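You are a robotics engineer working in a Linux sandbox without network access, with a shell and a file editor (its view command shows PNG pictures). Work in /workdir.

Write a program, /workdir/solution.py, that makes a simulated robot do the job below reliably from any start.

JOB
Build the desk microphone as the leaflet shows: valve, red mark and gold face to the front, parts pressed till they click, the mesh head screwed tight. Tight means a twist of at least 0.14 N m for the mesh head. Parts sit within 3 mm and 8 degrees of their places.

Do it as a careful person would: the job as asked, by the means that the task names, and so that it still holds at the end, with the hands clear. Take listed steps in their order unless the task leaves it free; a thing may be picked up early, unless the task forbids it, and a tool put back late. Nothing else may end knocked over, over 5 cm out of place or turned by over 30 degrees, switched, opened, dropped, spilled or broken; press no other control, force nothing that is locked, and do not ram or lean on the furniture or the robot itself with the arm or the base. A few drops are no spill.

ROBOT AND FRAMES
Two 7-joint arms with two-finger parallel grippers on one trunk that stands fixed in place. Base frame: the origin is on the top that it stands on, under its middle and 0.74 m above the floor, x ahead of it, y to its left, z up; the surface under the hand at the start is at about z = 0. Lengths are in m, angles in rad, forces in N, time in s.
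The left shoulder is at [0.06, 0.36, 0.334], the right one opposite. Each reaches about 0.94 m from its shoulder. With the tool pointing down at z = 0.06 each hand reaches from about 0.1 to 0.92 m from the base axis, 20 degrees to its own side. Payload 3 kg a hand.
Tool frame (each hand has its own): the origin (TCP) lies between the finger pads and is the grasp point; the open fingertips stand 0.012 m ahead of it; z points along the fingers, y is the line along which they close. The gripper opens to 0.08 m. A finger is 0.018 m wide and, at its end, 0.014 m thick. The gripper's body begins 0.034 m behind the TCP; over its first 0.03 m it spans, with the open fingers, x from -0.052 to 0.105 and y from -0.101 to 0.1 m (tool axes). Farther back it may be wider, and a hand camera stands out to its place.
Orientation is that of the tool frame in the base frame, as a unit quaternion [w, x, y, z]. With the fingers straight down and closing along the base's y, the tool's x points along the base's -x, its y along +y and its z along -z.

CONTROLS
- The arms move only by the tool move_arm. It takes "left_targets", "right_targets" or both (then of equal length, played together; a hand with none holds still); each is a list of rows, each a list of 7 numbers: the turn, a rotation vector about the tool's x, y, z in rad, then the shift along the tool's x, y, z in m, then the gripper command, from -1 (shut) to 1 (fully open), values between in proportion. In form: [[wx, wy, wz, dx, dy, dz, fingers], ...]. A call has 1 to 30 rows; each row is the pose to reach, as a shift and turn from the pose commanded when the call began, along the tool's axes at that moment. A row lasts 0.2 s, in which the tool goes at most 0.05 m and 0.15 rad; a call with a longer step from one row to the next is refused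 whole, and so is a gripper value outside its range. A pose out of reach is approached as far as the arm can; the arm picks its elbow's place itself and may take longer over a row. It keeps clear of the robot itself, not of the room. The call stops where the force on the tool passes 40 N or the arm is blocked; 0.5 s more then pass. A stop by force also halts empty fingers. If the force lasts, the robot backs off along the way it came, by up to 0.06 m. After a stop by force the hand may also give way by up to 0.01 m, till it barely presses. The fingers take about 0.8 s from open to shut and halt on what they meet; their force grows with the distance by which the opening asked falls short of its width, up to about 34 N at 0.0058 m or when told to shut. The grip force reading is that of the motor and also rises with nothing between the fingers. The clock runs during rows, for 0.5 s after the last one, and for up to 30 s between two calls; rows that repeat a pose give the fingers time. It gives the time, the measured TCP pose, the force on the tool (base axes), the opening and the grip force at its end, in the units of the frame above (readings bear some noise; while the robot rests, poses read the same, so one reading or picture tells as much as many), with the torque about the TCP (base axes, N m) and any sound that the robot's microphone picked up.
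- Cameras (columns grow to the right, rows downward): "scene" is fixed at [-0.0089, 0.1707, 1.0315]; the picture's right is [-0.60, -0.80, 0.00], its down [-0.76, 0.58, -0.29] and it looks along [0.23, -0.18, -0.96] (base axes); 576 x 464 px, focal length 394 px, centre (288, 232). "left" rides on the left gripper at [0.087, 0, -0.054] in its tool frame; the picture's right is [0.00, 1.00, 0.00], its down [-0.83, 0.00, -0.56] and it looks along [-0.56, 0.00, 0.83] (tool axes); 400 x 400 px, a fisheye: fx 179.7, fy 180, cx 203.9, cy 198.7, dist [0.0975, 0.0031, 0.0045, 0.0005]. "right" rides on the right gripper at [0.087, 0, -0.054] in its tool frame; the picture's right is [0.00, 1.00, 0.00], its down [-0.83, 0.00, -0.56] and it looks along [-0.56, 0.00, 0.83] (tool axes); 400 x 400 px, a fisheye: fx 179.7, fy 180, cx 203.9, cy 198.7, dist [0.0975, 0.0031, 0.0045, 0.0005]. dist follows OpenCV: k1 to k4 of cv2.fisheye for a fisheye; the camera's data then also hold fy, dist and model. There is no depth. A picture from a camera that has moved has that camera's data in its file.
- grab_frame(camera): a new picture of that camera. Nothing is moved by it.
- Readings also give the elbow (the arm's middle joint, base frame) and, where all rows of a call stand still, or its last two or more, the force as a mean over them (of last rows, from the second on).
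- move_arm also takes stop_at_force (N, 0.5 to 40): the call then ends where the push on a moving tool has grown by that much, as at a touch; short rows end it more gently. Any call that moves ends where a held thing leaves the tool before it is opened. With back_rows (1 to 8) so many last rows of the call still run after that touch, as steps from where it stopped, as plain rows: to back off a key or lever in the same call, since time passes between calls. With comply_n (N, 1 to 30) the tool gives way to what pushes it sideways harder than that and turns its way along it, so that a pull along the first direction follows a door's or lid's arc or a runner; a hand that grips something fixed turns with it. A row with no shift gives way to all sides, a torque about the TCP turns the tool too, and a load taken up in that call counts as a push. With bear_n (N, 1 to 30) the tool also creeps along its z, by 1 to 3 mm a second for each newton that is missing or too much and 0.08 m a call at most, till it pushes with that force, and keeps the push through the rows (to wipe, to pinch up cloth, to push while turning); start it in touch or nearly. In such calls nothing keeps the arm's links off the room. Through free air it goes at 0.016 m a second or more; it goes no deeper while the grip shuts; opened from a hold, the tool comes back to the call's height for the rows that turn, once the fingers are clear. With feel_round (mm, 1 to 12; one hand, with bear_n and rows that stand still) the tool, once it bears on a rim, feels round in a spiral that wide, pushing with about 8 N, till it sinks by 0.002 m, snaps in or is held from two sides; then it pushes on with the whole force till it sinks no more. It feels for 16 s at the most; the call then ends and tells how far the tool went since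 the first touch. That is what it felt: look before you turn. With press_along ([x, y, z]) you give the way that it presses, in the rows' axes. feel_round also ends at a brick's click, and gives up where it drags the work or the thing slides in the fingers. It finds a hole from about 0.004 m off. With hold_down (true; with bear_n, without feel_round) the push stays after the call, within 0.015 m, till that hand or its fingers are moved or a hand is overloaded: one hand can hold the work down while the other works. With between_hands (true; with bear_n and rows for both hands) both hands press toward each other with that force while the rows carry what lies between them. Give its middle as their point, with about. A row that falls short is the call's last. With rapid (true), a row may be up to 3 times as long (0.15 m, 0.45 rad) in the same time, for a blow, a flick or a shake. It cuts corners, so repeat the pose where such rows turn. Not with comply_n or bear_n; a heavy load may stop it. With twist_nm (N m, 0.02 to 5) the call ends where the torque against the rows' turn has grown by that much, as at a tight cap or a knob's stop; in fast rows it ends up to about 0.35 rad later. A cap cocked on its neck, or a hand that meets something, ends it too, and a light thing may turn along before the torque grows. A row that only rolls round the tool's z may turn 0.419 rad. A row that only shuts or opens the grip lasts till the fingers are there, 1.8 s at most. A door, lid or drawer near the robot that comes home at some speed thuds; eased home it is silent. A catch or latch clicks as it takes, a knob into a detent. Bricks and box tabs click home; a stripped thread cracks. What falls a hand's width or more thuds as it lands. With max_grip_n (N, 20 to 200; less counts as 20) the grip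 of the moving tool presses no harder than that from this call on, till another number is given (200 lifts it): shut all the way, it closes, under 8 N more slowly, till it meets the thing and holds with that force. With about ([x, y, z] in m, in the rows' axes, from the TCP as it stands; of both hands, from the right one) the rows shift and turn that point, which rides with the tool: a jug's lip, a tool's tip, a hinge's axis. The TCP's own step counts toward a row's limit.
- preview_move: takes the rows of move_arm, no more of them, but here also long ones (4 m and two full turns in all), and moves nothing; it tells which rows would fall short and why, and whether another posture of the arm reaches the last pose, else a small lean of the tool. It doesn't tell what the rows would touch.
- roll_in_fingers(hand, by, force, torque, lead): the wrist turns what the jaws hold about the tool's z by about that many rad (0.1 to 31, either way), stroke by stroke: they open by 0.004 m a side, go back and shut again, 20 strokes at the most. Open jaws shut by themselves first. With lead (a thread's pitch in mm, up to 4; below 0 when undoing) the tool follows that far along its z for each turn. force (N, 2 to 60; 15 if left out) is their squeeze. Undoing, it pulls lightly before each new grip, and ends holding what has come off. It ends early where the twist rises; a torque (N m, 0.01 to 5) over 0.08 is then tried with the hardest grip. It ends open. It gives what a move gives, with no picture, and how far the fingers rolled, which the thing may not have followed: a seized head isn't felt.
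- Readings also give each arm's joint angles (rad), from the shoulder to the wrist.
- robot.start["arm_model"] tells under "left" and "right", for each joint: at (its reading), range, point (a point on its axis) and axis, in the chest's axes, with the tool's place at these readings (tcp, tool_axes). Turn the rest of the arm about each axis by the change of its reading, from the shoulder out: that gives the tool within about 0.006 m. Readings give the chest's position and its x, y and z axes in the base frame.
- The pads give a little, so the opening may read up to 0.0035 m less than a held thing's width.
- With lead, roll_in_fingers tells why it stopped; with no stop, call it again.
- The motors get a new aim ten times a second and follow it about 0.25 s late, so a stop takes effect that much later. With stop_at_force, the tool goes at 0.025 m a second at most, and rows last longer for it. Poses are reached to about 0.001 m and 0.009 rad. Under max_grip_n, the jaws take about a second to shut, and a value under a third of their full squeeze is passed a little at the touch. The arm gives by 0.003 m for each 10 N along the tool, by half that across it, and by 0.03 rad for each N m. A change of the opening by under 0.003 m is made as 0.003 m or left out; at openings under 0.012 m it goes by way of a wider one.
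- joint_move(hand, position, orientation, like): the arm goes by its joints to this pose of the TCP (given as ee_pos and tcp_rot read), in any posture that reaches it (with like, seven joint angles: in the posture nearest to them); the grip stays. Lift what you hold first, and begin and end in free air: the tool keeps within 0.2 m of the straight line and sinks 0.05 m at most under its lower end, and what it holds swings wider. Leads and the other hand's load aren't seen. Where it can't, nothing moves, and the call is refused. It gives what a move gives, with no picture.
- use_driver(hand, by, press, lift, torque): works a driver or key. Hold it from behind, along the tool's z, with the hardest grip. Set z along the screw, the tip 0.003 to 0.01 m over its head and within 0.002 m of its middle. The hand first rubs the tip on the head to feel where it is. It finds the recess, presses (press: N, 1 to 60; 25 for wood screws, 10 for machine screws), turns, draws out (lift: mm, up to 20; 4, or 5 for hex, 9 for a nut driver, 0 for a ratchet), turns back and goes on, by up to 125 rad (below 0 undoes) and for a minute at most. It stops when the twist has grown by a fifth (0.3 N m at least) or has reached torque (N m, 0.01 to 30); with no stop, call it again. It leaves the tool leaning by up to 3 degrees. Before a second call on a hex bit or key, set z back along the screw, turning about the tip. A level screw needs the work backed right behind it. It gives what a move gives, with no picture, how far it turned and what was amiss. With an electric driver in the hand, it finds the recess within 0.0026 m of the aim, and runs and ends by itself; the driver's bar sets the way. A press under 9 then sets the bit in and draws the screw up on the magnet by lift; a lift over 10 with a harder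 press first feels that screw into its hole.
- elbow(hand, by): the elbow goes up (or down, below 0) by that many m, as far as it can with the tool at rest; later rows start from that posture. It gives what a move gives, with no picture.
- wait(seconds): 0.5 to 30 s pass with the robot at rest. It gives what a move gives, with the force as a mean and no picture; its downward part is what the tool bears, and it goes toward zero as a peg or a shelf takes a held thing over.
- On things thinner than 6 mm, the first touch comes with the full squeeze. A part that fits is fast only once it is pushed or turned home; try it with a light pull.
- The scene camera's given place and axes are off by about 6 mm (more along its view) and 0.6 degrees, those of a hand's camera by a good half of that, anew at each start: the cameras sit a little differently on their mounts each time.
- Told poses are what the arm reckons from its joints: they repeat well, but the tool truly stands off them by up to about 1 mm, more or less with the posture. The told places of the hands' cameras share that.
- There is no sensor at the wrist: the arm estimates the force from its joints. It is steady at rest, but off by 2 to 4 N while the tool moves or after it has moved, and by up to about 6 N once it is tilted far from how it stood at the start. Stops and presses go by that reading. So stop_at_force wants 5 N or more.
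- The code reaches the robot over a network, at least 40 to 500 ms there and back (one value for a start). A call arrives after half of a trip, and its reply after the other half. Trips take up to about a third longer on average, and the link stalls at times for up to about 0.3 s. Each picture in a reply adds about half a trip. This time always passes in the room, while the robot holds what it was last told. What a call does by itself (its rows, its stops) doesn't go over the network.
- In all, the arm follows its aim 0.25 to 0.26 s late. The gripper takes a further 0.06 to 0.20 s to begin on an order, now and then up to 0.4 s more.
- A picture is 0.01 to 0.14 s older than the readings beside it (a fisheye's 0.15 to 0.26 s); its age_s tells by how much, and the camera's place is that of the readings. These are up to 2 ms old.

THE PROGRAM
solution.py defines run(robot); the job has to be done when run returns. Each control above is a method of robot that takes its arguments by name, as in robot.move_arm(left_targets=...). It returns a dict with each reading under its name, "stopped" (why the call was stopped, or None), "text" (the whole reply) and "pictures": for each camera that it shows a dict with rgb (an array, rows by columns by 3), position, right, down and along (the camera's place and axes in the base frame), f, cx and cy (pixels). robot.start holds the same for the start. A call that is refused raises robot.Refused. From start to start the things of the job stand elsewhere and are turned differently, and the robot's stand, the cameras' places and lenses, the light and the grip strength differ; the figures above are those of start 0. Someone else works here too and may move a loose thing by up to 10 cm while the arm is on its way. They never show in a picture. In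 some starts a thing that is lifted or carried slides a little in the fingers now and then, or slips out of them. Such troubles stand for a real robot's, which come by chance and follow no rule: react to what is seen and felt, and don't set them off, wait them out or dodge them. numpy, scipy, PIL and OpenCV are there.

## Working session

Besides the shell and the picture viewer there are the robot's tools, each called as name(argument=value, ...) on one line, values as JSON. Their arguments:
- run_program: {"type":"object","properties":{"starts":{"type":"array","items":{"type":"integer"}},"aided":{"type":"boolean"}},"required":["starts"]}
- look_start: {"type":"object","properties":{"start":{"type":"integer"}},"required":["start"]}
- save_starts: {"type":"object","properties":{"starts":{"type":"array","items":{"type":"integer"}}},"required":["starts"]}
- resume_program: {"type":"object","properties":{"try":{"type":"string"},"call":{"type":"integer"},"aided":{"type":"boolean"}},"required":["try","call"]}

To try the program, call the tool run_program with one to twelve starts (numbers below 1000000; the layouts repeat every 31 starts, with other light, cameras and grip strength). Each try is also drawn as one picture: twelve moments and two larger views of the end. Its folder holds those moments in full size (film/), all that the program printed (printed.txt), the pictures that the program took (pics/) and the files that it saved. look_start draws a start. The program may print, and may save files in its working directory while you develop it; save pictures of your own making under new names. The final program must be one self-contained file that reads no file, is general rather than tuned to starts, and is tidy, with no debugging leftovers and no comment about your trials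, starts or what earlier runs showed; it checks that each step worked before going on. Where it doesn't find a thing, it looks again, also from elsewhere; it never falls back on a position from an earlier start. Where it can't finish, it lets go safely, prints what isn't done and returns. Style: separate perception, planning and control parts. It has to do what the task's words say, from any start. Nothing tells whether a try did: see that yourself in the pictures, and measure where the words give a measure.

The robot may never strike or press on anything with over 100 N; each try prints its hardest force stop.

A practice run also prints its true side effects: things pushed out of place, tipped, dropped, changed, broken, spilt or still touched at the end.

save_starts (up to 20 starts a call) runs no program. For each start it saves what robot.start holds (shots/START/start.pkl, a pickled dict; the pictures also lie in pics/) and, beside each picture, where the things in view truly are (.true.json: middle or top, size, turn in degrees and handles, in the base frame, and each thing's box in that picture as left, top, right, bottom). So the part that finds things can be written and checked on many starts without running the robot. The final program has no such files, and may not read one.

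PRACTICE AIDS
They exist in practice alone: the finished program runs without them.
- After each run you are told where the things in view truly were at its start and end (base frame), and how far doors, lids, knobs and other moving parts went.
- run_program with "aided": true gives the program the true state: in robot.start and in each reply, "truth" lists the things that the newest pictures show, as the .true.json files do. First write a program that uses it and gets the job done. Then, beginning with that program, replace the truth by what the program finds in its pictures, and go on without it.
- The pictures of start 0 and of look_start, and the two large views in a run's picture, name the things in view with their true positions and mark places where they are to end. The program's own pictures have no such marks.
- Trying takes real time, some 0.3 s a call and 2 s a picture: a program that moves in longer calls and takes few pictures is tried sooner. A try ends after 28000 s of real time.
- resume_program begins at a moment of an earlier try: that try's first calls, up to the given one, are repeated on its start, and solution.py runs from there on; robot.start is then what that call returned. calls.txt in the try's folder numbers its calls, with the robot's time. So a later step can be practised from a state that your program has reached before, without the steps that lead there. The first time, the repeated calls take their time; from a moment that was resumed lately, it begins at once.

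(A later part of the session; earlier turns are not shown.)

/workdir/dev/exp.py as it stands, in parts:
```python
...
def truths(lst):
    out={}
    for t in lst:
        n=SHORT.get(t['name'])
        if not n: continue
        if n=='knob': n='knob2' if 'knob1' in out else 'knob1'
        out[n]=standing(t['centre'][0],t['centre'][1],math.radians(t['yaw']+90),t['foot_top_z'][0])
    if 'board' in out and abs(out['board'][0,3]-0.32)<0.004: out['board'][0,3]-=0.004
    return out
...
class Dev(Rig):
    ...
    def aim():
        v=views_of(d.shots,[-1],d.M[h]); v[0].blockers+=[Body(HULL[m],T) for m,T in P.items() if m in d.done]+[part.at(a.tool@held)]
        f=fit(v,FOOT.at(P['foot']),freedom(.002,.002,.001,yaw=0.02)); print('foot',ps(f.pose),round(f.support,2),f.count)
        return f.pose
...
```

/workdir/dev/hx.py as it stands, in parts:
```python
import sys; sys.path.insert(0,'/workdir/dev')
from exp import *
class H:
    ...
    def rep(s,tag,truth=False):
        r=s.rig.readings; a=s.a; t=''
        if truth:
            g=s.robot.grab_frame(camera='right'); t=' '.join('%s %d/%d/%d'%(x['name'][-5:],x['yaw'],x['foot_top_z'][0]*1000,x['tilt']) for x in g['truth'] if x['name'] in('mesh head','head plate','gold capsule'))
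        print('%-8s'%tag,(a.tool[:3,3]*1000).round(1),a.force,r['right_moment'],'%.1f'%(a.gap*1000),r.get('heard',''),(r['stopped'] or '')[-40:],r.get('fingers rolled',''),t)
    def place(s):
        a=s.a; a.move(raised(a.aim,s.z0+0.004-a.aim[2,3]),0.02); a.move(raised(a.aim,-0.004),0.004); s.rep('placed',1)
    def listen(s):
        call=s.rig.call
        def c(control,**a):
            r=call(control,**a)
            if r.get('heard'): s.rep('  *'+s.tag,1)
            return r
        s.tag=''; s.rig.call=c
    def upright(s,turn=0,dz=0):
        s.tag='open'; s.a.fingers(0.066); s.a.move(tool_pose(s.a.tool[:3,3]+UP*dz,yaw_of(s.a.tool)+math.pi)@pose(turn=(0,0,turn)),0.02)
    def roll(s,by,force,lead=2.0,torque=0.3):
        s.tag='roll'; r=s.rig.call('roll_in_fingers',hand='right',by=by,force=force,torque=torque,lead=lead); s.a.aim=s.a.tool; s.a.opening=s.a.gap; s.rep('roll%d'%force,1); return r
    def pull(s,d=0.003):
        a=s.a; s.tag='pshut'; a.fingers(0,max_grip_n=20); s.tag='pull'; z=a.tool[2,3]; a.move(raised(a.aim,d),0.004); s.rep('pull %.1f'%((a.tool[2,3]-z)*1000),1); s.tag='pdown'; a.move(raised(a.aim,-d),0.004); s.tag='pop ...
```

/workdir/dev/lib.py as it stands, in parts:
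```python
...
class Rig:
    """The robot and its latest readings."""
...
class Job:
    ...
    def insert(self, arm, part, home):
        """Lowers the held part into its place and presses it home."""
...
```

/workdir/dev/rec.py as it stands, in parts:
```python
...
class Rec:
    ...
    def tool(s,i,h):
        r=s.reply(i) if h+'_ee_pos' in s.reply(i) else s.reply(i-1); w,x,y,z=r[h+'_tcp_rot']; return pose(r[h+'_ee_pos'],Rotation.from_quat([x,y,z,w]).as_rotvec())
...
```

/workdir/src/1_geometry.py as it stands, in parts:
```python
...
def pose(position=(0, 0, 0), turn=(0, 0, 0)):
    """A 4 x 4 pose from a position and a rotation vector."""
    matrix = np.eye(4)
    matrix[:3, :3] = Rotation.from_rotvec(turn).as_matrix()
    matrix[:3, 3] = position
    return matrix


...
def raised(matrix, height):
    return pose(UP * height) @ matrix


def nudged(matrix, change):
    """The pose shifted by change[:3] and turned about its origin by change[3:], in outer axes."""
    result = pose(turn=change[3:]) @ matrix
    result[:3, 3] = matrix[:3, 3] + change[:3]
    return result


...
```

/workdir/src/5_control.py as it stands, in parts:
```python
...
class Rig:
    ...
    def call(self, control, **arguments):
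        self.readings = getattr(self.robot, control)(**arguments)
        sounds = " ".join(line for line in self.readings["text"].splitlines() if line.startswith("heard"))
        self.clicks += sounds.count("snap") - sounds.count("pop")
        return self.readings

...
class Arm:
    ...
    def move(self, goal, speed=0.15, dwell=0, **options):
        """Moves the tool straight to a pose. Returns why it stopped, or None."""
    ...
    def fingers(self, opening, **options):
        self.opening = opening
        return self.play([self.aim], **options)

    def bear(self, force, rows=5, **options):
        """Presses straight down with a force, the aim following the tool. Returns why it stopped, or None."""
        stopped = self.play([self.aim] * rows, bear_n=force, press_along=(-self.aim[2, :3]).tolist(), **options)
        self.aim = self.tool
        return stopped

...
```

resume_program(try="016_start33", call=300, aided=true)

```text
start 33: the program ran to its end; ended at 487 s after 30 calls; force stops 0; side effects: none; picture: runs/023_start33/film.png
truly, at the start (base frame, m): microphone foot middle [0.232, -0.063, 0.025], turned -112.0 degrees; damper ring middle [0.224, 0.118, 0.005], turned -101.0 degrees; green amplifier board middle [0.32, -0.21, 0.036], turned -90.0 degrees; body sleeve middle [0.341, 0.292, 0.035], turned -88.0 degrees; transformer can middle [0.291, 0.108, 0.016], turned -114.0 degrees; microphone frame middle [0.178, -0.22, 0.041], turned -95.0 degrees; glass valve middle [0.315, -0.275, 0.038], turned -90.0 degrees; head plate middle [0.253, -0.341, 0.011], turned -113.0 degrees; gold capsule middle [0.315, -0.33, 0.037], turned -90.0 degrees; mesh head middle [0.143, 0.101, 0.032], turned -73.0 degrees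; cream knob middle [0.338, 0.09, 0.009], turned -83.0 degrees; cream knob middle [0.176, 0.263, 0.009], turned -79.0 degrees; pop screen middle [0.315, -0.405, 0.091], turned -90.0 degrees; microphone leaflet middle [0.5, -0.018, 0.133], turned -100.0 degrees
truly, at the end (base frame, m): microphone foot middle [0.232, -0.063, 0.025], turned -112.0 degrees; damper ring middle [0.243, -0.067, 0.033], turned -108.0 degrees; body sleeve middle [0.243, -0.067, 0.091], turned -96.0 degrees; transformer can middle [0.287, -0.027, 0.045], turned -107.0 degrees; microphone frame middle [0.243, -0.067, 0.079], turned -112.0 degrees; head plate middle [0.243, -0.067, 0.132], turned -158.0 degrees; gold capsule middle [0.243, -0.067, 0.159], turned -156.0 degrees; mesh head middle [0.243, -0.067, 0.172], turned 160.0 degrees; cream knob middle [0.338, 0.09, 0.009], turned -83.0 degrees; cream knob middle [0.176, 0.263, 0.009], turned -79.0 degrees; pop screen middle [0.315, -0.405, 0.091], turned -90.0 degrees; microphone leaflet middle [0.5, -0.018, 0.133], turned -100.0 degrees
placed   [243.8 -66.5 186.1] [ 1.2 -2.4  1.7] [-0.1, -0.09, -0.08] 52.1    plate -113/120/0 psule -112/133/0  head -94/140/0
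roll2    [244.  -66.4 186.5] [1.3 0.6 2.7] [-0.21, 0.25, -0.12] 66.7   0.105 plate -113/120/0 psule -112/133/0  head -100/140/0
roll2    [244.1 -66.5 186.4] [1.1 0.7 1.9] [-0.01, 0.21, -0.03] 66.7   0.105 plate -113/120/0 psule -112/133/0  head -105/140/0
roll2    [244.1 -66.6 186.3] [-2.1  0.3  2.8] [-0.11, -0.18, -0.2] 66.7   0.105 plate -113/120/0 psule -112/133/0  head -111/140/0
roll2    [244.1 -66.7 186.2] [-0.8  0.   1.4] [-0.05, -0.02, -0.22] 66.7   0.105 plate -113/120/0 psule -112/133/0  head -117/140/0
roll2    [244.2 -66.8 186.1] [-0.5 -1.1  1.7] [0.05, -0.07, -0.24] 66.7   0.105 plate -113/120/0 psule -112/133/0  head -122/140/0
pull 0.1 [244.1 -66.9 186.1] [ 0.3 -0.1 -8.1] [0.11, -0.15, -0.2] 52.5    plate -113/120/0 psule -112/133/0  head -122/140/0
  *roll  [243.9 -67.3 186. ] [0.3 0.6 0.1] [0.03, 0.15, -0.13] 52.5 pop as come off its thread and is still held 0.349 plate -120/120/0 psule -118/133/0  head -142/140/0
roll3    [243.9 -67.3 186. ] [0.3 0.6 0.1] [0.03, 0.15, -0.13] 52.5 pop as come off its thread and is still held 0.349 plate -120/120/0 psule -118/133/0  head -142/140/0
roll3    [244.  -67.4 185.9] [ 1.5 -0.5  1.6] [0.0, 0.2, -0.13] 66.7   0.995 plate -157/120/1 psule -156/133/1  head 160/139/1
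pull 2.0 [243.8 -67.8 187.8] [ 1.5 -1.7 -0.1] [0.05, 0.15, -0.17] 52.5    plate -157/122/1 psule -155/135/1  head 160/141/1
```

```bash
cd /workdir && cat > solution.py <<'E'
import sys; sys.path.insert(0,'/workdir/dev')
from hx import *
def run(robot):
    h=H(robot); a=h.a; h.listen(); h.place(); h.upright(-1.2); rig=h.rig
    tot=0
    for s in range(4):
        h.tag='shut'; a.fingers(0,max_grip_n=20); c=rig.clicks
        for k in range(30):
            if rig.clicks<0:
                h.tag='open'; a.fingers(0.066); rig.call('wait',seconds=0.5)
                if rig.clicks<0: h.rep('stuck',1); return
                h.tag='shut'; a.fingers(0,max_grip_n=20); continue
            tot+=0.08; h.tag='t%.2f'%tot; a.move(raised(a.aim@pose(turn=(0,0,0.08)),-0.000025))
        h.rep('stroke',1)
        h.tag='open'; a.fingers(0.066); a.move(a.aim@pose(turn=(0,0,-2.4)))
E
```

```text
(no output)
```

resume_program(try="016_start33", call=300, aided=true)

```text
start 33: the program ran to its end; ended at 443 s after 10 calls; force stops 0; side effects: none; picture: runs/024_start33/film.png
truly, at the start (base frame, m): microphone foot middle [0.232, -0.063, 0.025], turned -112.0 degrees; damper ring middle [0.224, 0.118, 0.005], turned -101.0 degrees; green amplifier board middle [0.32, -0.21, 0.036], turned -90.0 degrees; body sleeve middle [0.341, 0.292, 0.035], turned -88.0 degrees; transformer can middle [0.291, 0.108, 0.016], turned -114.0 degrees; microphone frame middle [0.178, -0.22, 0.041], turned -95.0 degrees; glass valve middle [0.315, -0.275, 0.038], turned -90.0 degrees; head plate middle [0.253, -0.341, 0.011], turned -113.0 degrees; gold capsule middle [0.315, -0.33, 0.037], turned -90.0 degrees; mesh head middle [0.143, 0.101, 0.032], turned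 -73.0 degrees; cream knob middle [0.338, 0.09, 0.009], turned -83.0 degrees; cream knob middle [0.176, 0.263, 0.009], turned -79.0 degrees; pop screen middle [0.315, -0.405, 0.091], turned -90.0 degrees; microphone leaflet middle [0.5, -0.018, 0.133], turned -100.0 degrees
truly, at the end (base frame, m): microphone foot middle [0.232, -0.063, 0.025], turned -112.0 degrees; damper ring middle [0.243, -0.067, 0.033], turned -108.0 degrees; body sleeve middle [0.243, -0.067, 0.091], turned -95.0 degrees; transformer can middle [0.287, -0.027, 0.045], turned -107.0 degrees; microphone frame middle [0.243, -0.067, 0.079], turned -112.0 degrees; head plate middle [0.243, -0.067, 0.132], turned -113.0 degrees; gold capsule middle [0.243, -0.067, 0.159], turned -111.0 degrees; mesh head middle [0.243, -0.067, 0.173], turned -93.0 degrees; cream knob middle [0.338, 0.09, 0.009], turned -83.0 degrees; cream knob middle [0.176, 0.263, 0.009], turned -79.0 degrees; pop screen middle [0.315, -0.405, 0.091], turned -90.0 degrees; microphone leaflet middle [0.5, -0.018, 0.133], turned -100.0 degrees
placed   [243.8 -66.5 186.1] [ 1.2 -2.4  1.7] [-0.1, -0.09, -0.08] 52.1    plate -113/120/0 psule -112/133/0  head -94/140/0
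  *shut  [244.  -66.5 186.2] [ 1.  -1.   0.6] [0.02, 0.03, -0.05] 52.5 pop   plate -113/121/1 psule -111/134/1  head -93/141/1
stuck    [244.  -66.5 186.2] [ 1.  -1.   0.5] [0.02, 0.03, -0.06] 65.7    plate -113/121/0 psule -111/135/0  head -93/141/0
```

```bash
cd /workdir && cat >> dev/hx.py <<'E'
    def relatch(s):
        a=s.a; s.tag='r-open'; a.fingers(0.066); s.rig.call('wait',seconds=0.5)
        if s.rig.clicks<0:
            T=a.aim; a.move(raised(T,0.034),0.05); a.fingers(0); s.tag='r-press'; a.move(raised(T,0.022),0.01,stop_at_force=6)
            for f in (12,18,22,26):
                if s.rig.clicks<0: a.bear(f)
            s.rep('relatch%d'%f,1); a.move(raised(T,0.034),0.05); a.fingers(0.066); a.move(T,0.05)
        return s.rig.clicks>=0
E
cat > solution.py <<'E'
import sys; sys.path.insert(0,'/workdir/dev')
from hx import *
def run(robot):
    h=H(robot); a=h.a; h.listen(); h.place(); h.upright(); rig=h.rig
    for k in range(2): h.roll(0.1,2)
    T=a.aim
    for name,d in (('up',[0,0,.001,0,0,0]),('+y',[0,.0006,0,0,0,0]),('-x',[-.0006,0,0,0,0,0]),('rx',[0,0,0,.006,0,0])):
        h.tag='shut'; a.fingers(0,max_grip_n=20); h.tag=name; print(name)
        for k in range(9):
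            if rig.clicks<0: break
            a.move(nudged(a.aim,np.array(d)),dwell=2); print('   ',(a.tool[:3,3]*1000).round(1),a.force,rig.readings['right_moment'])
        a.move(T,0.02)
        if not h.relatch(): return
E
```

```text
(no output)
```

resume_program(try="016_start33", call=300, aided=true)

```text
start 33: the program ran to its end; ended at 480 s after 29 calls; force stops 0; side effects: none; picture: runs/025_start33/film.png
truly, at the start (base frame, m): microphone foot middle [0.232, -0.063, 0.025], turned -112.0 degrees; damper ring middle [0.224, 0.118, 0.005], turned -101.0 degrees; green amplifier board middle [0.32, -0.21, 0.036], turned -90.0 degrees; body sleeve middle [0.341, 0.292, 0.035], turned -88.0 degrees; transformer can middle [0.291, 0.108, 0.016], turned -114.0 degrees; microphone frame middle [0.178, -0.22, 0.041], turned -95.0 degrees; glass valve middle [0.315, -0.275, 0.038], turned -90.0 degrees; head plate middle [0.253, -0.341, 0.011], turned -113.0 degrees; gold capsule middle [0.315, -0.33, 0.037], turned -90.0 degrees; mesh head middle [0.143, 0.101, 0.032], turned -73.0 degrees; cream knob middle [0.338, 0.09, 0.009], turned -83.0 degrees; cream knob middle [0.176, 0.263, 0.009], turned -79.0 degrees; pop screen middle [0.315, -0.405, 0.091], turned -90.0 degrees; microphone leaflet middle [0.5, -0.018, 0.133], turned -100.0 degrees
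truly, at the end (base frame, m): microphone foot middle [0.232, -0.063, 0.025], turned -112.0 degrees; damper ring middle [0.243, -0.068, 0.033], turned -108.0 degrees; body sleeve middle [0.243, -0.068, 0.091], turned -95.0 degrees; transformer can middle [0.287, -0.027, 0.045], turned -107.0 degrees; microphone frame middle [0.243, -0.067, 0.079], turned -112.0 degrees; head plate middle [0.243, -0.067, 0.131], turned -113.0 degrees; gold capsule middle [0.243, -0.067, 0.158], turned -111.0 degrees; mesh head middle [0.242, -0.067, 0.171], turned -104.0 degrees; cream knob middle [0.338, 0.09, 0.009], turned -83.0 degrees; cream knob middle [0.176, 0.263, 0.009], turned -79.0 degrees; pop screen middle [0.315, -0.405, 0.091], turned -90.0 degrees; microphone leaflet middle [0.5, -0.018, 0.133], turned -100.0 degrees
placed   [243.7 -66.6 186.1] [ 1.2 -1.1  1. ] [-0.15, -0.16, -0.03] 52.1    plate -113/120/0 psule -112/133/0  head -94/140/0
roll2    [244.  -66.5 186.9] [1.4 0.5 2.4] [-0.18, 0.28, -0.09] 66.7   0.105 plate -113/120/0 psule -112/133/0  head -100/140/0
roll2    [244.1 -66.5 186.8] [0.  0.7 1.9] [-0.15, 0.04, -0.05] 66.7   0.105 plate -113/120/0 psule -112/133/0  head -105/140/0
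up
    [244.1 -66.6 186.8] [ 0.5  1.4 -1.7] [-0.1, 0.02, -0.08]
    [244.  -66.6 186.8] [ 0.5  1.5 -5.3] [-0.1, 0.03, -0.08]
    [244.  -66.6 186.9] [ 0.7  1.9 -8.8] [-0.11, 0.05, -0.08]
  *up    [243.3 -66.5 191.7] [-1.8  0.4  1.6] [-0.16, -0.2, -0.12] 52.5 pop   plate -113/124/0 psule -112/137/0  head -104/143/0
    [243.3 -66.5 191.7] [-1.8  0.4  1.6] [-0.16, -0.2, -0.12]
relatch26 [244.7 -64.9 215. ] [-2.2 -3.2 26.5] [-0.24, -0.05, -0.05] 0.0    plate -113/120/0 psule -112/133/0  head -104/140/0
```

```bash
cd /workdir && cat > solution.py <<'E'
import sys; sys.path.insert(0,'/workdir/dev')
from hx import *
def run(robot):
    h=H(robot); a=h.a; h.listen(); h.place(); h.upright(); rig=h.rig
    for k in range(2): h.roll(0.1,2)
    T=a.aim
    h.tag='shut'; a.fingers(0,max_grip_n=200); h.tag='up'
    a.move(raised(T,0.005),0.003); h.rep('up',1)
    h.tag='down'; a.move(raised(T,-0.001),0.003); h.rep('down',1)
    for f in (6,10,14,18,22,26,30):
        if rig.clicks<0: h.tag='bear%d'%f; a.bear(f,comply_n=2); h.rep(h.tag)
    h.rep('pressed',1); h.tag='unload'; a.bear(2); h.rep('unload',1)
    h.tag='open'; a.fingers(0.066); rig.call('wait',seconds=1); h.rep('open',1)
    h.pull(0.002); h.rep('end',1)
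E
```

```text
(no output)
```

resume_program(try="016_start33", call=300, aided=true)

```text
start 33: the program ran to its end; ended at 479 s after 34 calls; force stops 0; side effects: none; picture: runs/026_start33/film.png
truly, at the start (base frame, m): microphone foot middle [0.232, -0.063, 0.025], turned -112.0 degrees; damper ring middle [0.224, 0.118, 0.005], turned -101.0 degrees; green amplifier board middle [0.32, -0.21, 0.036], turned -90.0 degrees; body sleeve middle [0.341, 0.292, 0.035], turned -88.0 degrees; transformer can middle [0.291, 0.108, 0.016], turned -114.0 degrees; microphone frame middle [0.178, -0.22, 0.041], turned -95.0 degrees; glass valve middle [0.315, -0.275, 0.038], turned -90.0 degrees; head plate middle [0.253, -0.341, 0.011], turned -113.0 degrees; gold capsule middle [0.315, -0.33, 0.037], turned -90.0 degrees; mesh head middle [0.143, 0.101, 0.032], turned -73.0 degrees; cream knob middle [0.338, 0.09, 0.009], turned -83.0 degrees; cream knob middle [0.176, 0.263, 0.009], turned -79.0 degrees; pop screen middle [0.315, -0.405, 0.091], turned -90.0 degrees; microphone leaflet middle [0.5, -0.018, 0.133], turned -100.0 degrees
truly, at the end (base frame, m): microphone foot middle [0.232, -0.063, 0.025], turned -112.0 degrees; damper ring middle [0.243, -0.068, 0.033], turned -108.0 degrees; body sleeve middle [0.243, -0.068, 0.091], turned -93.0 degrees; transformer can middle [0.287, -0.027, 0.045], turned -107.0 degrees; microphone frame middle [0.243, -0.067, 0.079], turned -112.0 degrees; head plate middle [0.243, -0.067, 0.132], turned -113.0 degrees; gold capsule middle [0.243, -0.067, 0.159], turned -111.0 degrees; mesh head middle [0.243, -0.067, 0.172], turned -104.0 degrees; cream knob middle [0.338, 0.09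, 0.009], turned -83.0 degrees; cream knob middle [0.176, 0.263, 0.009], turned -79.0 degrees; pop screen middle [0.315, -0.405, 0.091], turned -90.0 degrees; microphone leaflet middle [0.5, -0.018, 0.133], turned -100.0 degrees
placed   [243.8 -66.5 186.1] [ 1.2 -2.4  1.7] [-0.1, -0.09, -0.08] 52.1    plate -113/120/0 psule -112/133/0  head -94/140/0
roll2    [244.  -66.4 186.5] [1.3 0.6 2.7] [-0.21, 0.25, -0.12] 66.7   0.105 plate -113/120/0 psule -112/133/0  head -100/140/0
roll2    [244.1 -66.5 186.4] [1.1 0.7 1.9] [-0.01, 0.21, -0.03] 66.7   0.105 plate -113/120/0 psule -112/133/0  head -105/140/0
  *up    [244.1 -66.6 191.7] [ 0.8  1.8 -0.1] [-0.07, 0.23, -0.19] 52.1 pop   plate -113/126/0 psule -112/139/0  head -105/145/0
up       [244.1 -66.6 191.7] [ 0.8  1.8 -0.1] [-0.07, 0.23, -0.19] 52.1 pop   plate -113/125/0 psule -112/139/0  head -105/145/0
down     [244.2 -66.2 187.7] [-0.2 -0.9  5.8] [-0.14, 0.26, -0.2] 52.1    plate -113/121/0 psule -112/134/0  head -105/141/0
bear6    [244.2 -66.2 187.7] [ 0.1 -0.7  3.6] [-0.11, 0.25, -0.2] 52.5    
bear10   [244.3 -66.4 187.7] [-0.5  0.   8.1] [-0.11, 0.26, -0.26] 52.5    
bear14   [244.4 -66.4 187.6] [-1.  -0.6 12.9] [-0.16, 0.3, -0.26] 52.1    
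bear18   [244.2 -66.3 187.5] [ 0.7 -1.  16.3] [0.11, 0.22, -0.23] 52.1    
bear22   [244.5 -66.5 185.6] [-2.8 -3.3 22.2] [0.05, 0.24, -0.25] 52.1    
bear26   [244.3 -66.5 185.5] [-0.4 -1.7 23.9] [0.03, 0.17, -0.19] 52.1    
bear30   [244.4 -66.5 185.5] [-1.2 -2.5 26.6] [0.05, 0.15, -0.19] 52.1    
pressed  [244.4 -66.5 185.5] [-1.2 -2.5 26.6] [0.05, 0.15, -0.19] 52.1    plate -113/120/0 psule -111/133/0  head -104/140/0
unload   [242.9 -68.  185.3] [ 1.9 -0.4  1.6] [0.33, -0.01, -0.22] 52.1    plate -113/120/0 psule -111/133/0  head -104/140/0
open     [242.  -69.1 184.4] [-0.3 -0.7  1. ] [-0.06, 0.17, -0.13] 66.3    plate -113/120/1 psule -112/133/1  head -104/139/1
pull 2.0 [242.2 -68.7 186.4] [ 0.9 -0.4 -1.2] [0.03, 0.24, -0.02] 52.5    plate -113/122/1 psule -112/135/1  head -104/141/1
end      [242.  -69.4 184.5] [ 0.4 -1.3  1.8] [-0.02, 0.21, -0.06] 66.3    plate -113/121/0 psule -111/135/0  head -104/141/0
```

```bash
cd /workdir && cat > solution.py <<'E'
import sys; sys.path.insert(0,'/workdir/dev')
from exp import *
def run(robot):
    rig=Rig(robot); a=rig.arms['left']; a.opening=0
    def rep(tag,truth=False):
        r=rig.readings; t=''
        if truth:
            g=robot.grab_frame(camera='left'); t=' '.join('%s %d/%.0f/%d'%(x['name'][-5:],x['yaw'],x['foot_top_z'][0]*1000,x['tilt']) for x in g['truth'] if x['name'] in('microphone frame','head plate','microphone foot'))
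        print('%-7s'%tag,(a.tool[:3,3]*1000).round(1),a.force,r['left_moment'],r.get('heard',''),t)
    a.move(a.aim,dwell=2); rep('rest',1); T=a.aim
    for name,d,n in (('up',[0,0,.001,0,0,0],12),('up',[0,0,.001,0,0,0],12),('rz',[0,0,0,0,0,.006],6),('rx',[0,0,0,.006,0,0],6),('y',[0,.0007,0,0,0,0],5)):
        for k in range(n):
            a.move(nudged(a.aim,np.array(d)),dwell=1)
            if k>=2 or rig.clicks<0: rep(name,rig.clicks<0)
            if rig.clicks<0: break
        a.move(T,0.005); rep('back')
        for f in (15,19,23,27):
            if rig.clicks<0: a.bear(f,comply_n=3); rep('bear%d'%f)
        if rig.clicks<0: rep('fail',1); return
        a.move(T)
E
```

```text
(no output)
```

resume_program(try="016_start33", call=247, aided=true)

```text
start 33: the program ran to its end; ended at 418 s after 52 calls; force stops 0; side effects: vm sleeve is still touched; vm plate is still touched; picture: runs/027_start33/film.png
truly, at the start (base frame, m): microphone foot middle [0.232, -0.063, 0.025], turned -112.0 degrees; damper ring middle [0.224, 0.118, 0.005], turned -101.0 degrees; green amplifier board middle [0.32, -0.21, 0.036], turned -90.0 degrees; body sleeve middle [0.341, 0.292, 0.035], turned -88.0 degrees; transformer can middle [0.291, 0.108, 0.016], turned -114.0 degrees; microphone frame middle [0.178, -0.22, 0.041], turned -95.0 degrees; glass valve middle [0.315, -0.275, 0.038], turned -90.0 degrees; head plate middle [0.253, -0.341, 0.011], turned -113.0 degrees; gold capsule middle [0.315, -0.33, 0.037], turned -90.0 degrees; mesh head middle [0.143, 0.101, 0.032], turned -73.0 degrees; cream knob middle [0.338, 0.09, 0.009], turned -83.0 degrees; cream knob middle [0.176, 0.263, 0.009], turned -79.0 degrees; pop screen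 middle [0.315, -0.405, 0.091], turned -90.0 degrees; microphone leaflet middle [0.5, -0.018, 0.133], turned -100.0 degrees
truly, at the end (base frame, m): microphone foot middle [0.232, -0.06, 0.025], turned -112.0 degrees; damper ring middle [0.242, -0.064, 0.033], turned -108.0 degrees; green amplifier board middle [0.251, -0.068, 0.089], turned -112.0 degrees; body sleeve middle [0.243, -0.064, 0.091], turned -94.0 degrees; transformer can middle [0.287, -0.024, 0.045], turned -107.0 degrees; microphone frame middle [0.243, -0.064, 0.079], turned -112.0 degrees; head plate middle [0.243, -0.064, 0.131], turned -113.0 degrees; gold capsule middle [0.315, -0.33, 0.037], turned -90.0 degrees; mesh head middle [0.143, 0.101, 0.032], turned -73.0 degrees; cream knob middle [0.338, 0.09, 0.009], turned -83.0 degrees; cream knob middle [0.176, 0.263, 0.009], turned -79.0 degrees; pop screen middle [0.315, -0.405, 0.091], turned -90.0 degrees; microphone leaflet middle [0.5, -0.018, 0.133], turned -100.0 degrees
rest    [242.6 -67.2 140.8] [-3.2 -0.1 21.7] [0.26, -0.29, 0.03]   foot -112/0/0 frame -112/38/0 plate -113/120/0
up      [242.5 -67.1 140.8] [-0.9 -4.9  9.2] [0.17, -0.31, 0.03]  
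up      [242.5 -67.1 140.8] [ 0.2 -6.5  5. ] [0.14, -0.31, 0.02]  
up      [242.5 -67.1 140.8] [ 1.2 -8.7  0.6] [0.12, -0.34, 0.0]  
up      [242.5 -66.8 140.8] [ 1.9 -9.4 -3.2] [0.12, -0.34, 0.03]  
up      [242.5 -66.8 140.8] [-0.1 -7.5 -5.6] [0.09, -0.33, 0.04]  
up      [242.7 -66.5 140.9] [ 0.5 -7.7 -9.2] [0.07, -0.28, 0.13]  
up      [242.2 -64.7 140.9] [  0.1  -5.8 -11.7] [0.17, -0.19, 0.4]  
up      [241.9 -64.5 140.9] [  0.8  -5.3 -15.6] [0.08, -0.17, 0.25]  
up      [242.6 -65.1 145.9] [-0.6 -1.  -0.5] [0.25, -0.22, 0.18] pop  foot -112/0/0 frame -112/38/0 plate -113/125/0
back    [242.4 -64.2 139.9] [-3.8 11.  22.5] [0.36, -0.16, 0.13] snap 
up      [242.4 -64.2 139.9] [-2.1  7.  11. ] [0.28, -0.2, 0.13]  
up      [242.4 -64.2 139.9] [-1.2  5.2  6.8] [0.26, -0.21, 0.12]  
up      [242.4 -64.2 139.9] [-0.6  3.7  2.8] [0.24, -0.22, 0.13]  
up      [242.4 -64.2 139.9] [ 0.5  2.6 -1.8] [0.23, -0.23, 0.14]  
up      [242.4 -64.2 139.9] [ 1.4  1.4 -6.9] [0.2, -0.24, 0.15]  
up      [242.3 -64.2 140. ] [  2.4   0.4 -11.3] [0.21, -0.24, 0.16]  
up      [242.4 -64.2 140. ] [ -1.4   0.8 -16.3] [0.19, -0.2, 0.18]  
up      [242.4 -65.8 145.2] [-0.1 -0.2  0.6] [0.17, -0.22, 0.05] pop  foot -112/0/0 frame -112/38/0 plate -113/125/0
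back    [242.5 -64.7 140. ] [-4.6 11.3 22.6] [0.36, -0.15, 0.03] snap 
rz      [242.6 -64.8 139.8] [-3.8 10.6 22.7] [0.57, -0.19, -0.39]  
rz      [242.6 -64.8 139.8] [-3.7 10.8 22.8] [0.57, -0.18, -0.39]  
rz      [242.6 -64.9 139.8] [-3.8 10.8 22.8] [0.55, -0.15, -0.42]  
rz      [242.9 -65.  139.5] [-2.8 10.3 21.3] [0.55, -0.18, -0.39]  
back    [242.9 -65.  139.3] [-3.4  8.8 17.3] [0.37, -0.09, 0.26]  
rx      [242.9 -65.  139.1] [-3.2  6.3 15.7] [0.06, -0.04, 0.32]  
rx      [242.9 -65.1 138.9] [-2.7  6.  15.2] [0.06, -0.02, 0.32]  
rx      [242.9 -65.1 138.9] [-2.9  6.2 15.3] [0.07, -0.02, 0.32]  
rx      [242.8 -65.1 138.7] [-3.   6.4 14.1] [-0.02, 0.0, 0.37]  
back    [242.8 -65.  138.5] [-2.7  7.2 14.7] [0.71, -0.32, 0.2]  
y       [242.8 -64.9 138.5] [-0.4  0.5 12.3] [0.65, -0.34, 0.21]  
y       [242.8 -64.8 138.5] [-0.1 -3.1 11. ] [0.64, -0.36, 0.22]  
y       [242.8 -64.8 138.5] [-0.2 -6.6  9.7] [0.65, -0.37, 0.25]  
back    [242.8 -65.  138.5] [-3.6  8.9 16. ] [0.64, -0.38, 0.19]
```

```bash
cd /workdir && cat > solution.py <<'E'
import sys; sys.path.insert(0,'/workdir/dev')
from hx import *
def run(robot):
    h=H(robot); a=h.a; h.listen(); h.place(); h.upright(); rig=h.rig
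    for k in range(14):
        h.roll(0.1 if k<2 else 0.2 if k<8 else 0.8,2)
        if rig.clicks<0: a.fingers(0.066); rig.call('wait',seconds=.5)
        if rig.clicks<0: break
    if rig.clicks>=0:
        for k in range(4):
            h.roll(4,5)
            if rig.clicks<0: break
E
```

```text
(no output)
```

resume_program(try="016_start33", call=300, aided=true)

```text
start 33: the program ran to its end; ended at 636 s after 41 calls; force stops 0; side effects: none; picture: runs/028_start33/film.png
truly, at the start (base frame, m): microphone foot middle [0.232, -0.063, 0.025], turned -112.0 degrees; damper ring middle [0.224, 0.118, 0.005], turned -101.0 degrees; green amplifier board middle [0.32, -0.21, 0.036], turned -90.0 degrees; body sleeve middle [0.341, 0.292, 0.035], turned -88.0 degrees; transformer can middle [0.291, 0.108, 0.016], turned -114.0 degrees; microphone frame middle [0.178, -0.22, 0.041], turned -95.0 degrees; glass valve middle [0.315, -0.275, 0.038], turned -90.0 degrees; head plate middle [0.253, -0.341, 0.011], turned -113.0 degrees; gold capsule middle [0.315, -0.33, 0.037], turned -90.0 degrees; mesh head middle [0.143, 0.101, 0.032], turned -73.0 degrees; cream knob middle [0.338, 0.09, 0.009], turned -83.0 degrees; cream knob middle [0.176, 0.263, 0.009], turned -79.0 degrees; pop screen middle [0.315, -0.405, 0.091], turned -90.0 degrees; microphone leaflet middle [0.5, -0.018, 0.133], turned -100.0 degrees
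truly, at the end (base frame, m): microphone foot middle [0.232, -0.063, 0.025], turned -112.0 degrees; damper ring middle [0.243, -0.068, 0.033], turned -108.0 degrees; body sleeve middle [0.243, -0.067, 0.091], turned -96.0 degrees; transformer can middle [0.287, -0.027, 0.045], turned -107.0 degrees; microphone frame middle [0.243, -0.067, 0.079], turned -112.0 degrees; head plate middle [0.242, -0.067, 0.131], turned -122.0 degrees; gold capsule middle [0.242, -0.067, 0.158], turned -120.0 degrees; mesh head middle [0.242, -0.067, 0.167], turned -102.0 degrees; cream knob middle [0.338, 0.09, 0.009], turned -83.0 degrees; cream knob middle [0.176, 0.263, 0.009], turned -79.0 degrees; pop screen middle [0.315, -0.405, 0.091], turned -90.0 degrees; microphone leaflet middle [0.5, -0.018, 0.133], turned -100.0 degrees
placed   [243.8 -66.5 186.1] [ 1.2 -2.4  1.7] [-0.1, -0.09, -0.08] 52.1    plate -113/120/0 psule -112/133/0  head -94/140/0
roll2    [244.  -66.4 186.5] [1.3 0.6 2.7] [-0.21, 0.25, -0.12] 66.7   0.105 plate -113/120/0 psule -112/133/0  head -100/140/0
roll2    [244.1 -66.5 186.4] [1.1 0.7 1.9] [-0.01, 0.21, -0.03] 66.7   0.105 plate -113/120/0 psule -112/133/0  head -105/140/0
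roll2    [244.2 -66.7 186.3] [ 0.5 -0.1  2.6] [-0.05, 0.12, -0.2] 66.7   0.209 plate -113/120/0 psule -112/133/0  head -117/140/0
roll2    [244.3 -66.9 186.1] [ 0.4 -0.2  1. ] [-0.11, 0.05, -0.21] 66.7   0.209 plate -113/120/0 psule -112/133/0  head -128/140/0
roll2    [244.1 -66.2 186. ] [-0.5 -1.4  0.3] [0.06, 0.04, -0.15] 66.7   0.209 plate -122/120/0 psule -120/133/0  head -140/140/0
roll2    [244.2 -66.6 186. ] [2.6 0.3 1.3] [-0.24, 0.28, -0.11] 66.3   0.209 plate -122/120/0 psule -120/133/0  head -151/140/0
roll2    [244.3 -66.  186. ] [1.2 1.  2.4] [-0.27, 0.18, 0.07] 66.3   0.209 plate -122/120/0 psule -120/133/0  head -162/139/0
roll2    [244.1 -66.8 186. ] [-0.9 -0.9  2.8] [-0.02, -0.04, 0.04] 66.3   0.209 plate -122/120/0 psule -120/133/0  head -174/139/0
roll2    [243.5 -67.3 186.4] [-0.1  0.   0.5] [-0.13, 0.06, -0.21] 66.3   0.803 plate -122/120/0 psule -120/133/0  head 140/139/0
roll2    [243.1 -67.  186.3] [-0.6 -0.7  0.3] [0.0, 0.0, -0.06] 66.3   0.803 plate -122/120/0 psule -120/133/0  head 95/139/0
roll2    [242.7 -66.8 186.2] [ 0.  -0.4  0.6] [0.05, 0.13, -0.04] 68.3   0.803 plate -122/120/0 psule -120/133/0  head 49/139/0
roll2    [242.6 -66.7 186.1] [ 0.6 -0.7  0.8] [-0.04, 0.07, -0.13] 68.3   0.803 plate -122/120/0 psule -120/133/0  head 3/139/0
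roll2    [242.6 -66.6 185.8] [ 0.4 -0.2  2.1] [-0.19, 0.02, 0.02] 68.3   0.803 plate -122/120/0 psule -120/133/0  head -43/138/0
roll2    [242.9 -66.9 185.4] [1.2 0.  1.3] [-0.1, 0.26, -0.27] 68.3   0.803 plate -122/120/0 psule -120/133/0  head -89/138/0
roll5    [242.5 -67.  183.9] [ 0.3 -0.7  2.2] [0.01, 0.15, -0.14] 68.3   3.997 plate -122/120/0 psule -120/133/0  head 42/137/0
roll5    [242.2 -66.7 182.7] [ 0.  -1.7  2.1] [0.08, 0.04, -0.2] 68.3   3.997 plate -122/120/0 psule -120/133/0  head 172/136/0
roll5    [242.8 -66.9 181.4] [0.6 0.8 3. ] [-0.1, 0.21, -0.17] 68.3   3.997 plate -122/120/0 psule -120/133/0  head -57/135/0
roll5    [243.5 -67.  181.1] [-0.6  0.3  2. ] [-0.09, 0.02, -0.01] 67.7  t the wrist rose to the torque asked for 0.559 plate -122/120/0 psule -120/133/0  head -102/135/0
```

```bash
cd /workdir && cat > solution.py <<'E'
import sys; sys.path.insert(0,'/workdir/dev')
from hx import *
def run(robot):
    h=H(robot); a=h.a; h.listen(); rig=h.rig
    c=a.aim[:3,3]+a.aim[:3,:3]@np.array([-7.9,0,45.4])*MM; print(c)
    a.move(pose(c)@pose(turn=(0,0,math.radians(40)))@pose(-c)@a.aim,0.02)
    h.place(); h.upright(); 
    for k in range(16):
        h.roll(0.15,2)
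        if rig.clicks<0: a.fingers(0.066); rig.call('wait',seconds=.5)
        if rig.clicks<0: break
E
```

```text
(no output)
```

resume_program(try="016_start33", call=300, aided=true)

```text
start 33: the program ran to its end; ended at 527 s after 38 calls; force stops 0; side effects: none; picture: runs/029_start33/film.png
truly, at the start (base frame, m): microphone foot middle [0.232, -0.063, 0.025], turned -112.0 degrees; damper ring middle [0.224, 0.118, 0.005], turned -101.0 degrees; green amplifier board middle [0.32, -0.21, 0.036], turned -90.0 degrees; body sleeve middle [0.341, 0.292, 0.035], turned -88.0 degrees; transformer can middle [0.291, 0.108, 0.016], turned -114.0 degrees; microphone frame middle [0.178, -0.22, 0.041], turned -95.0 degrees; glass valve middle [0.315, -0.275, 0.038], turned -90.0 degrees; head plate middle [0.253, -0.341, 0.011], turned -113.0 degrees; gold capsule middle [0.315, -0.33, 0.037], turned -90.0 degrees; mesh head middle [0.143, 0.101, 0.032], turned -73.0 degrees; cream knob middle [0.338, 0.09, 0.009], turned -83.0 degrees; cream knob middle [0.176, 0.263, 0.009], turned -79.0 degrees; pop screen middle [0.315, -0.405, 0.091], turned -90.0 degrees; microphone leaflet middle [0.5, -0.018, 0.133], turned -100.0 degrees
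truly, at the end (base frame, m): microphone foot middle [0.232, -0.063, 0.025], turned -112.0 degrees; damper ring middle [0.243, -0.068, 0.033], turned -108.0 degrees; body sleeve middle [0.243, -0.068, 0.091], turned -95.0 degrees; transformer can middle [0.287, -0.027, 0.045], turned -107.0 degrees; microphone frame middle [0.243, -0.067, 0.079], turned -112.0 degrees; head plate middle [0.243, -0.067, 0.131], turned -113.0 degrees; gold capsule middle [0.243, -0.067, 0.158], turned -112.0 degrees; mesh head middle [0.243, -0.067, 0.171], turned 169.0 degrees; cream knob middle [0.338, 0.09, 0.009], turned -83.0 degrees; cream knob middle [0.176, 0.263, 0.009], turned -79.0 degrees; pop screen middle [0.315, -0.405, 0.091], turned -90.0 degrees; microphone leaflet middle [0.5, -0.018, 0.133], turned -100.0 degrees
[ 0.2428 -0.0664  0.1861]
placed   [243.2 -66.3 186.1] [ 0.3 -1.2  1.1] [0.09, 0.04, -0.03] 52.1    plate -113/120/0 psule -112/133/0  head -54/140/0
roll2    [243.4 -66.8 186.2] [ 1.2 -1.8  2.3] [0.07, 0.33, -0.11] 66.7   0.157 plate -113/120/0 psule -112/133/0  head -62/140/0
roll2    [243.5 -66.8 186.1] [ 0.5 -0.4  1.4] [-0.03, 0.05, -0.14] 66.7   0.157 plate -113/120/0 psule -112/133/0  head -71/140/0
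roll2    [243.3 -66.4 186.1] [-1.7  0.   1.6] [-0.11, -0.33, 0.0] 66.7   0.157 plate -113/120/0 psule -112/133/0  head -80/140/0
roll2    [243.4 -66.5 186. ] [-0.7 -1.2  1.1] [-0.07, -0.15, -0.1] 66.7   0.157 plate -113/120/0 psule -112/133/0  head -88/140/0
roll2    [243.6 -66.7 186.8] [-0.6  0.7  1.5] [-0.18, -0.09, -0.21] 66.7   0.157 plate -113/120/0 psule -112/133/0  head -97/140/0
roll2    [243.7 -66.8 186.7] [-0.1 -0.8  1.2] [-0.13, -0.01, -0.11] 66.7   0.157 plate -113/120/0 psule -112/133/0  head -105/140/0
roll2    [243.7 -66.9 186.5] [2.  1.6 1.6] [-0.26, 0.2, 0.02] 66.7   0.157 plate -113/120/0 psule -112/133/0  head -114/140/0
roll2    [243.8 -67.  186.5] [-0.9 -0.8  2.8] [-0.06, -0.05, -0.03] 66.7   0.157 plate -113/120/0 psule -112/133/0  head -123/140/0
roll2    [243.8 -67.1 186.4] [-1.9 -0.2  4.2] [-0.01, -0.06, -0.06] 66.7   0.157 plate -113/120/0 psule -112/133/0  head -131/140/0
roll2    [243.9 -67.2 186.3] [-0.5  0.4  1.6] [-0.13, -0.06, -0.12] 66.7   0.157 plate -113/120/0 psule -112/133/0  head -140/139/0
roll2    [244.1 -67.1 186.1] [0.3 0.2 0.4] [-0.13, 0.09, -0.13] 66.7   0.157 plate -113/120/0 psule -112/133/0  head -148/139/0
roll2    [244.1 -67.3 186.1] [-0.4  0.4  1.9] [-0.15, 0.01, -0.18] 66.7   0.157 plate -113/120/0 psule -112/133/0  head -157/139/0
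roll2    [244.1 -67.4 186. ] [-0.6  1.7  1.3] [-0.33, -0.13, 0.0] 66.7   0.157 plate -113/120/0 psule -112/133/0  head -165/139/0
roll2    [244.1 -67.5 185.9] [-0.8 -0.7  0.7] [0.07, 0.02, 0.05] 66.3   0.157 plate -113/120/0 psule -112/133/0  head -174/139/0
roll2    [243.7 -67.8 185.8] [-0.2 -0.8  1.3] [-0.05, 0.09, -0.07] 66.3   0.157 plate -113/120/0 psule -112/133/0  head 178/139/0
roll2    [243.7 -67.8 185.7] [ 1.  -0.5  1. ] [-0.06, 0.38, -0.11] 66.3   0.157 plate -113/120/0 psule -112/133/0  head 169/139/0
```

```bash
cd /workdir && cat > solution.py <<'E'
import sys; sys.path.insert(0,'/workdir/dev')
from hx import *
def run(robot):
    h=H(robot); a=h.a; h.listen(); rig=h.rig; h.tag='side'
    h.place(); T=a.aim; print(T[:3,3])
    for d in ((1,0),(-1,0),(0,1),(0,-1)):
        for s in (0.8,1.4,2.0):
            a.move(pose((d[0]*s*MM,d[1]*s*MM,0))@T,dwell=1); h.rep('%s %.1f'%(d,s))
        a.move(T)
    a.move(raised(T,0.003),0.003); h.rep('pull',1)
E
```

```text
(no output)
```

resume_program(try="016_start33", call=300, aided=true)

```text
start 33: the program ran to its end; ended at 453 s after 22 calls; force stops 0; side effects: vm basket is still touched; picture: runs/030_start33/film.png
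truly, at the start (base frame, m): microphone foot middle [0.232, -0.063, 0.025], turned -112.0 degrees; damper ring middle [0.224, 0.118, 0.005], turned -101.0 degrees; green amplifier board middle [0.32, -0.21, 0.036], turned -90.0 degrees; body sleeve middle [0.341, 0.292, 0.035], turned -88.0 degrees; transformer can middle [0.291, 0.108, 0.016], turned -114.0 degrees; microphone frame middle [0.178, -0.22, 0.041], turned -95.0 degrees; glass valve middle [0.315, -0.275, 0.038], turned -90.0 degrees; head plate middle [0.253, -0.341, 0.011], turned -113.0 degrees; gold capsule middle [0.315, -0.33, 0.037], turned -90.0 degrees; mesh head middle [0.143, 0.101, 0.032], turned -73.0 degrees; cream knob middle [0.338, 0.09, 0.009], turned -83.0 degrees; cream knob middle [0.176, 0.263, 0.009], turned -79.0 degrees; pop screen middle [0.315, -0.405, 0.091], turned -90.0 degrees; microphone leaflet middle [0.5, -0.018, 0.133], turned -100.0 degrees
truly, at the end (base frame, m): microphone foot middle [0.232, -0.063, 0.025], turned -112.0 degrees; damper ring middle [0.243, -0.067, 0.033], turned -108.0 degrees; body sleeve middle [0.242, -0.067, 0.091], turned -91.0 degrees; transformer can middle [0.287, -0.027, 0.045], turned -107.0 degrees; microphone frame middle [0.243, -0.067, 0.079], turned -112.0 degrees; head plate middle [0.243, -0.067, 0.133], turned -113.0 degrees; gold capsule middle [0.243, -0.067, 0.16], turned -112.0 degrees; mesh head middle [0.243, -0.067, 0.174], turned -94.0 degrees; cream knob middle [0.338, 0.09, 0.009], turned -83.0 degrees; cream knob middle [0.176, 0.263, 0.009], turned -79.0 degrees; pop screen middle [0.315, -0.405, 0.091], turned -90.0 degrees; microphone leaflet middle [0.5, -0.018, 0.133], turned -100.0 degrees
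placed   [243.8 -66.5 186.1] [ 1.2 -2.4  1.7] [-0.1, -0.09, -0.08] 52.1    plate -113/120/0 psule -112/133/0  head -94/140/0
[ 0.2429 -0.0663  0.1856]
(1, 0) 0.8 [243.8 -66.5 186.1] [-0.2 -1.4  2.5] [-0.11, -0.07, -0.09] 52.1    
(1, 0) 1.4 [244.1 -66.6 186.1] [-3.5 -0.4  3. ] [-0.1, 0.0, -0.12] 52.1    
  *side  [245.4 -65.9 185.9] [-1.3 -0.8  1.1] [-0.07, 0.05, -0.04] 52.1 pop   plate -113/120/0 psule -111/133/0  head -94/140/0
(1, 0) 2.0 [245.4 -65.9 185.9] [-1.3 -0.8  1.1] [-0.07, 0.05, -0.04] 52.1 pop   
(-1, 0) 0.8 [243.1 -65.7 185.8] [ 0.7 -1.8  2.4] [0.01, 0.02, -0.03] 52.1    
(-1, 0) 1.4 [242.2 -66.4 186. ] [ 1.  -0.8  2.7] [0.04, 0.02, -0.06] 52.1    
(-1, 0) 2.0 [241.4 -66.3 186.1] [ 2.3 -1.3  2.6] [0.04, 0.05, -0.08] 52.1    
(0, 1) 0.8 [243.4 -65.8 185.8] [-0.2 -1.8  2.3] [-0.05, 0.03, -0.03] 52.1    
(0, 1) 1.4 [243.6 -64.8 185.8] [-0.3 -1.8  2.5] [-0.03, -0.01, -0.09] 52.1    
(0, 1) 2.0 [243.6 -64.8 185.8] [-0.3 -1.5  2.3] [-0.06, 0.01, -0.09] 52.1    
(0, -1) 0.8 [243.  -66.7 185.8] [-0.9 -0.2  2.2] [-0.09, 0.0, -0.11] 52.1    
(0, -1) 1.4 [242.9 -67.7 185.9] [-0.5 -0.2  2.2] [-0.04, 0.06, -0.12] 52.1    
(0, -1) 2.0 [242.9 -67.7 185.9] [-0.6 -0.1  2.4] [-0.05, 0.04, -0.12] 52.1    
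pull     [243.3 -66.6 188.5] [-0.3 -1.3  0.6] [0.04, 0.0, -0.11] 52.1    plate -113/123/0 psule -112/136/0  head -94/142/0
```

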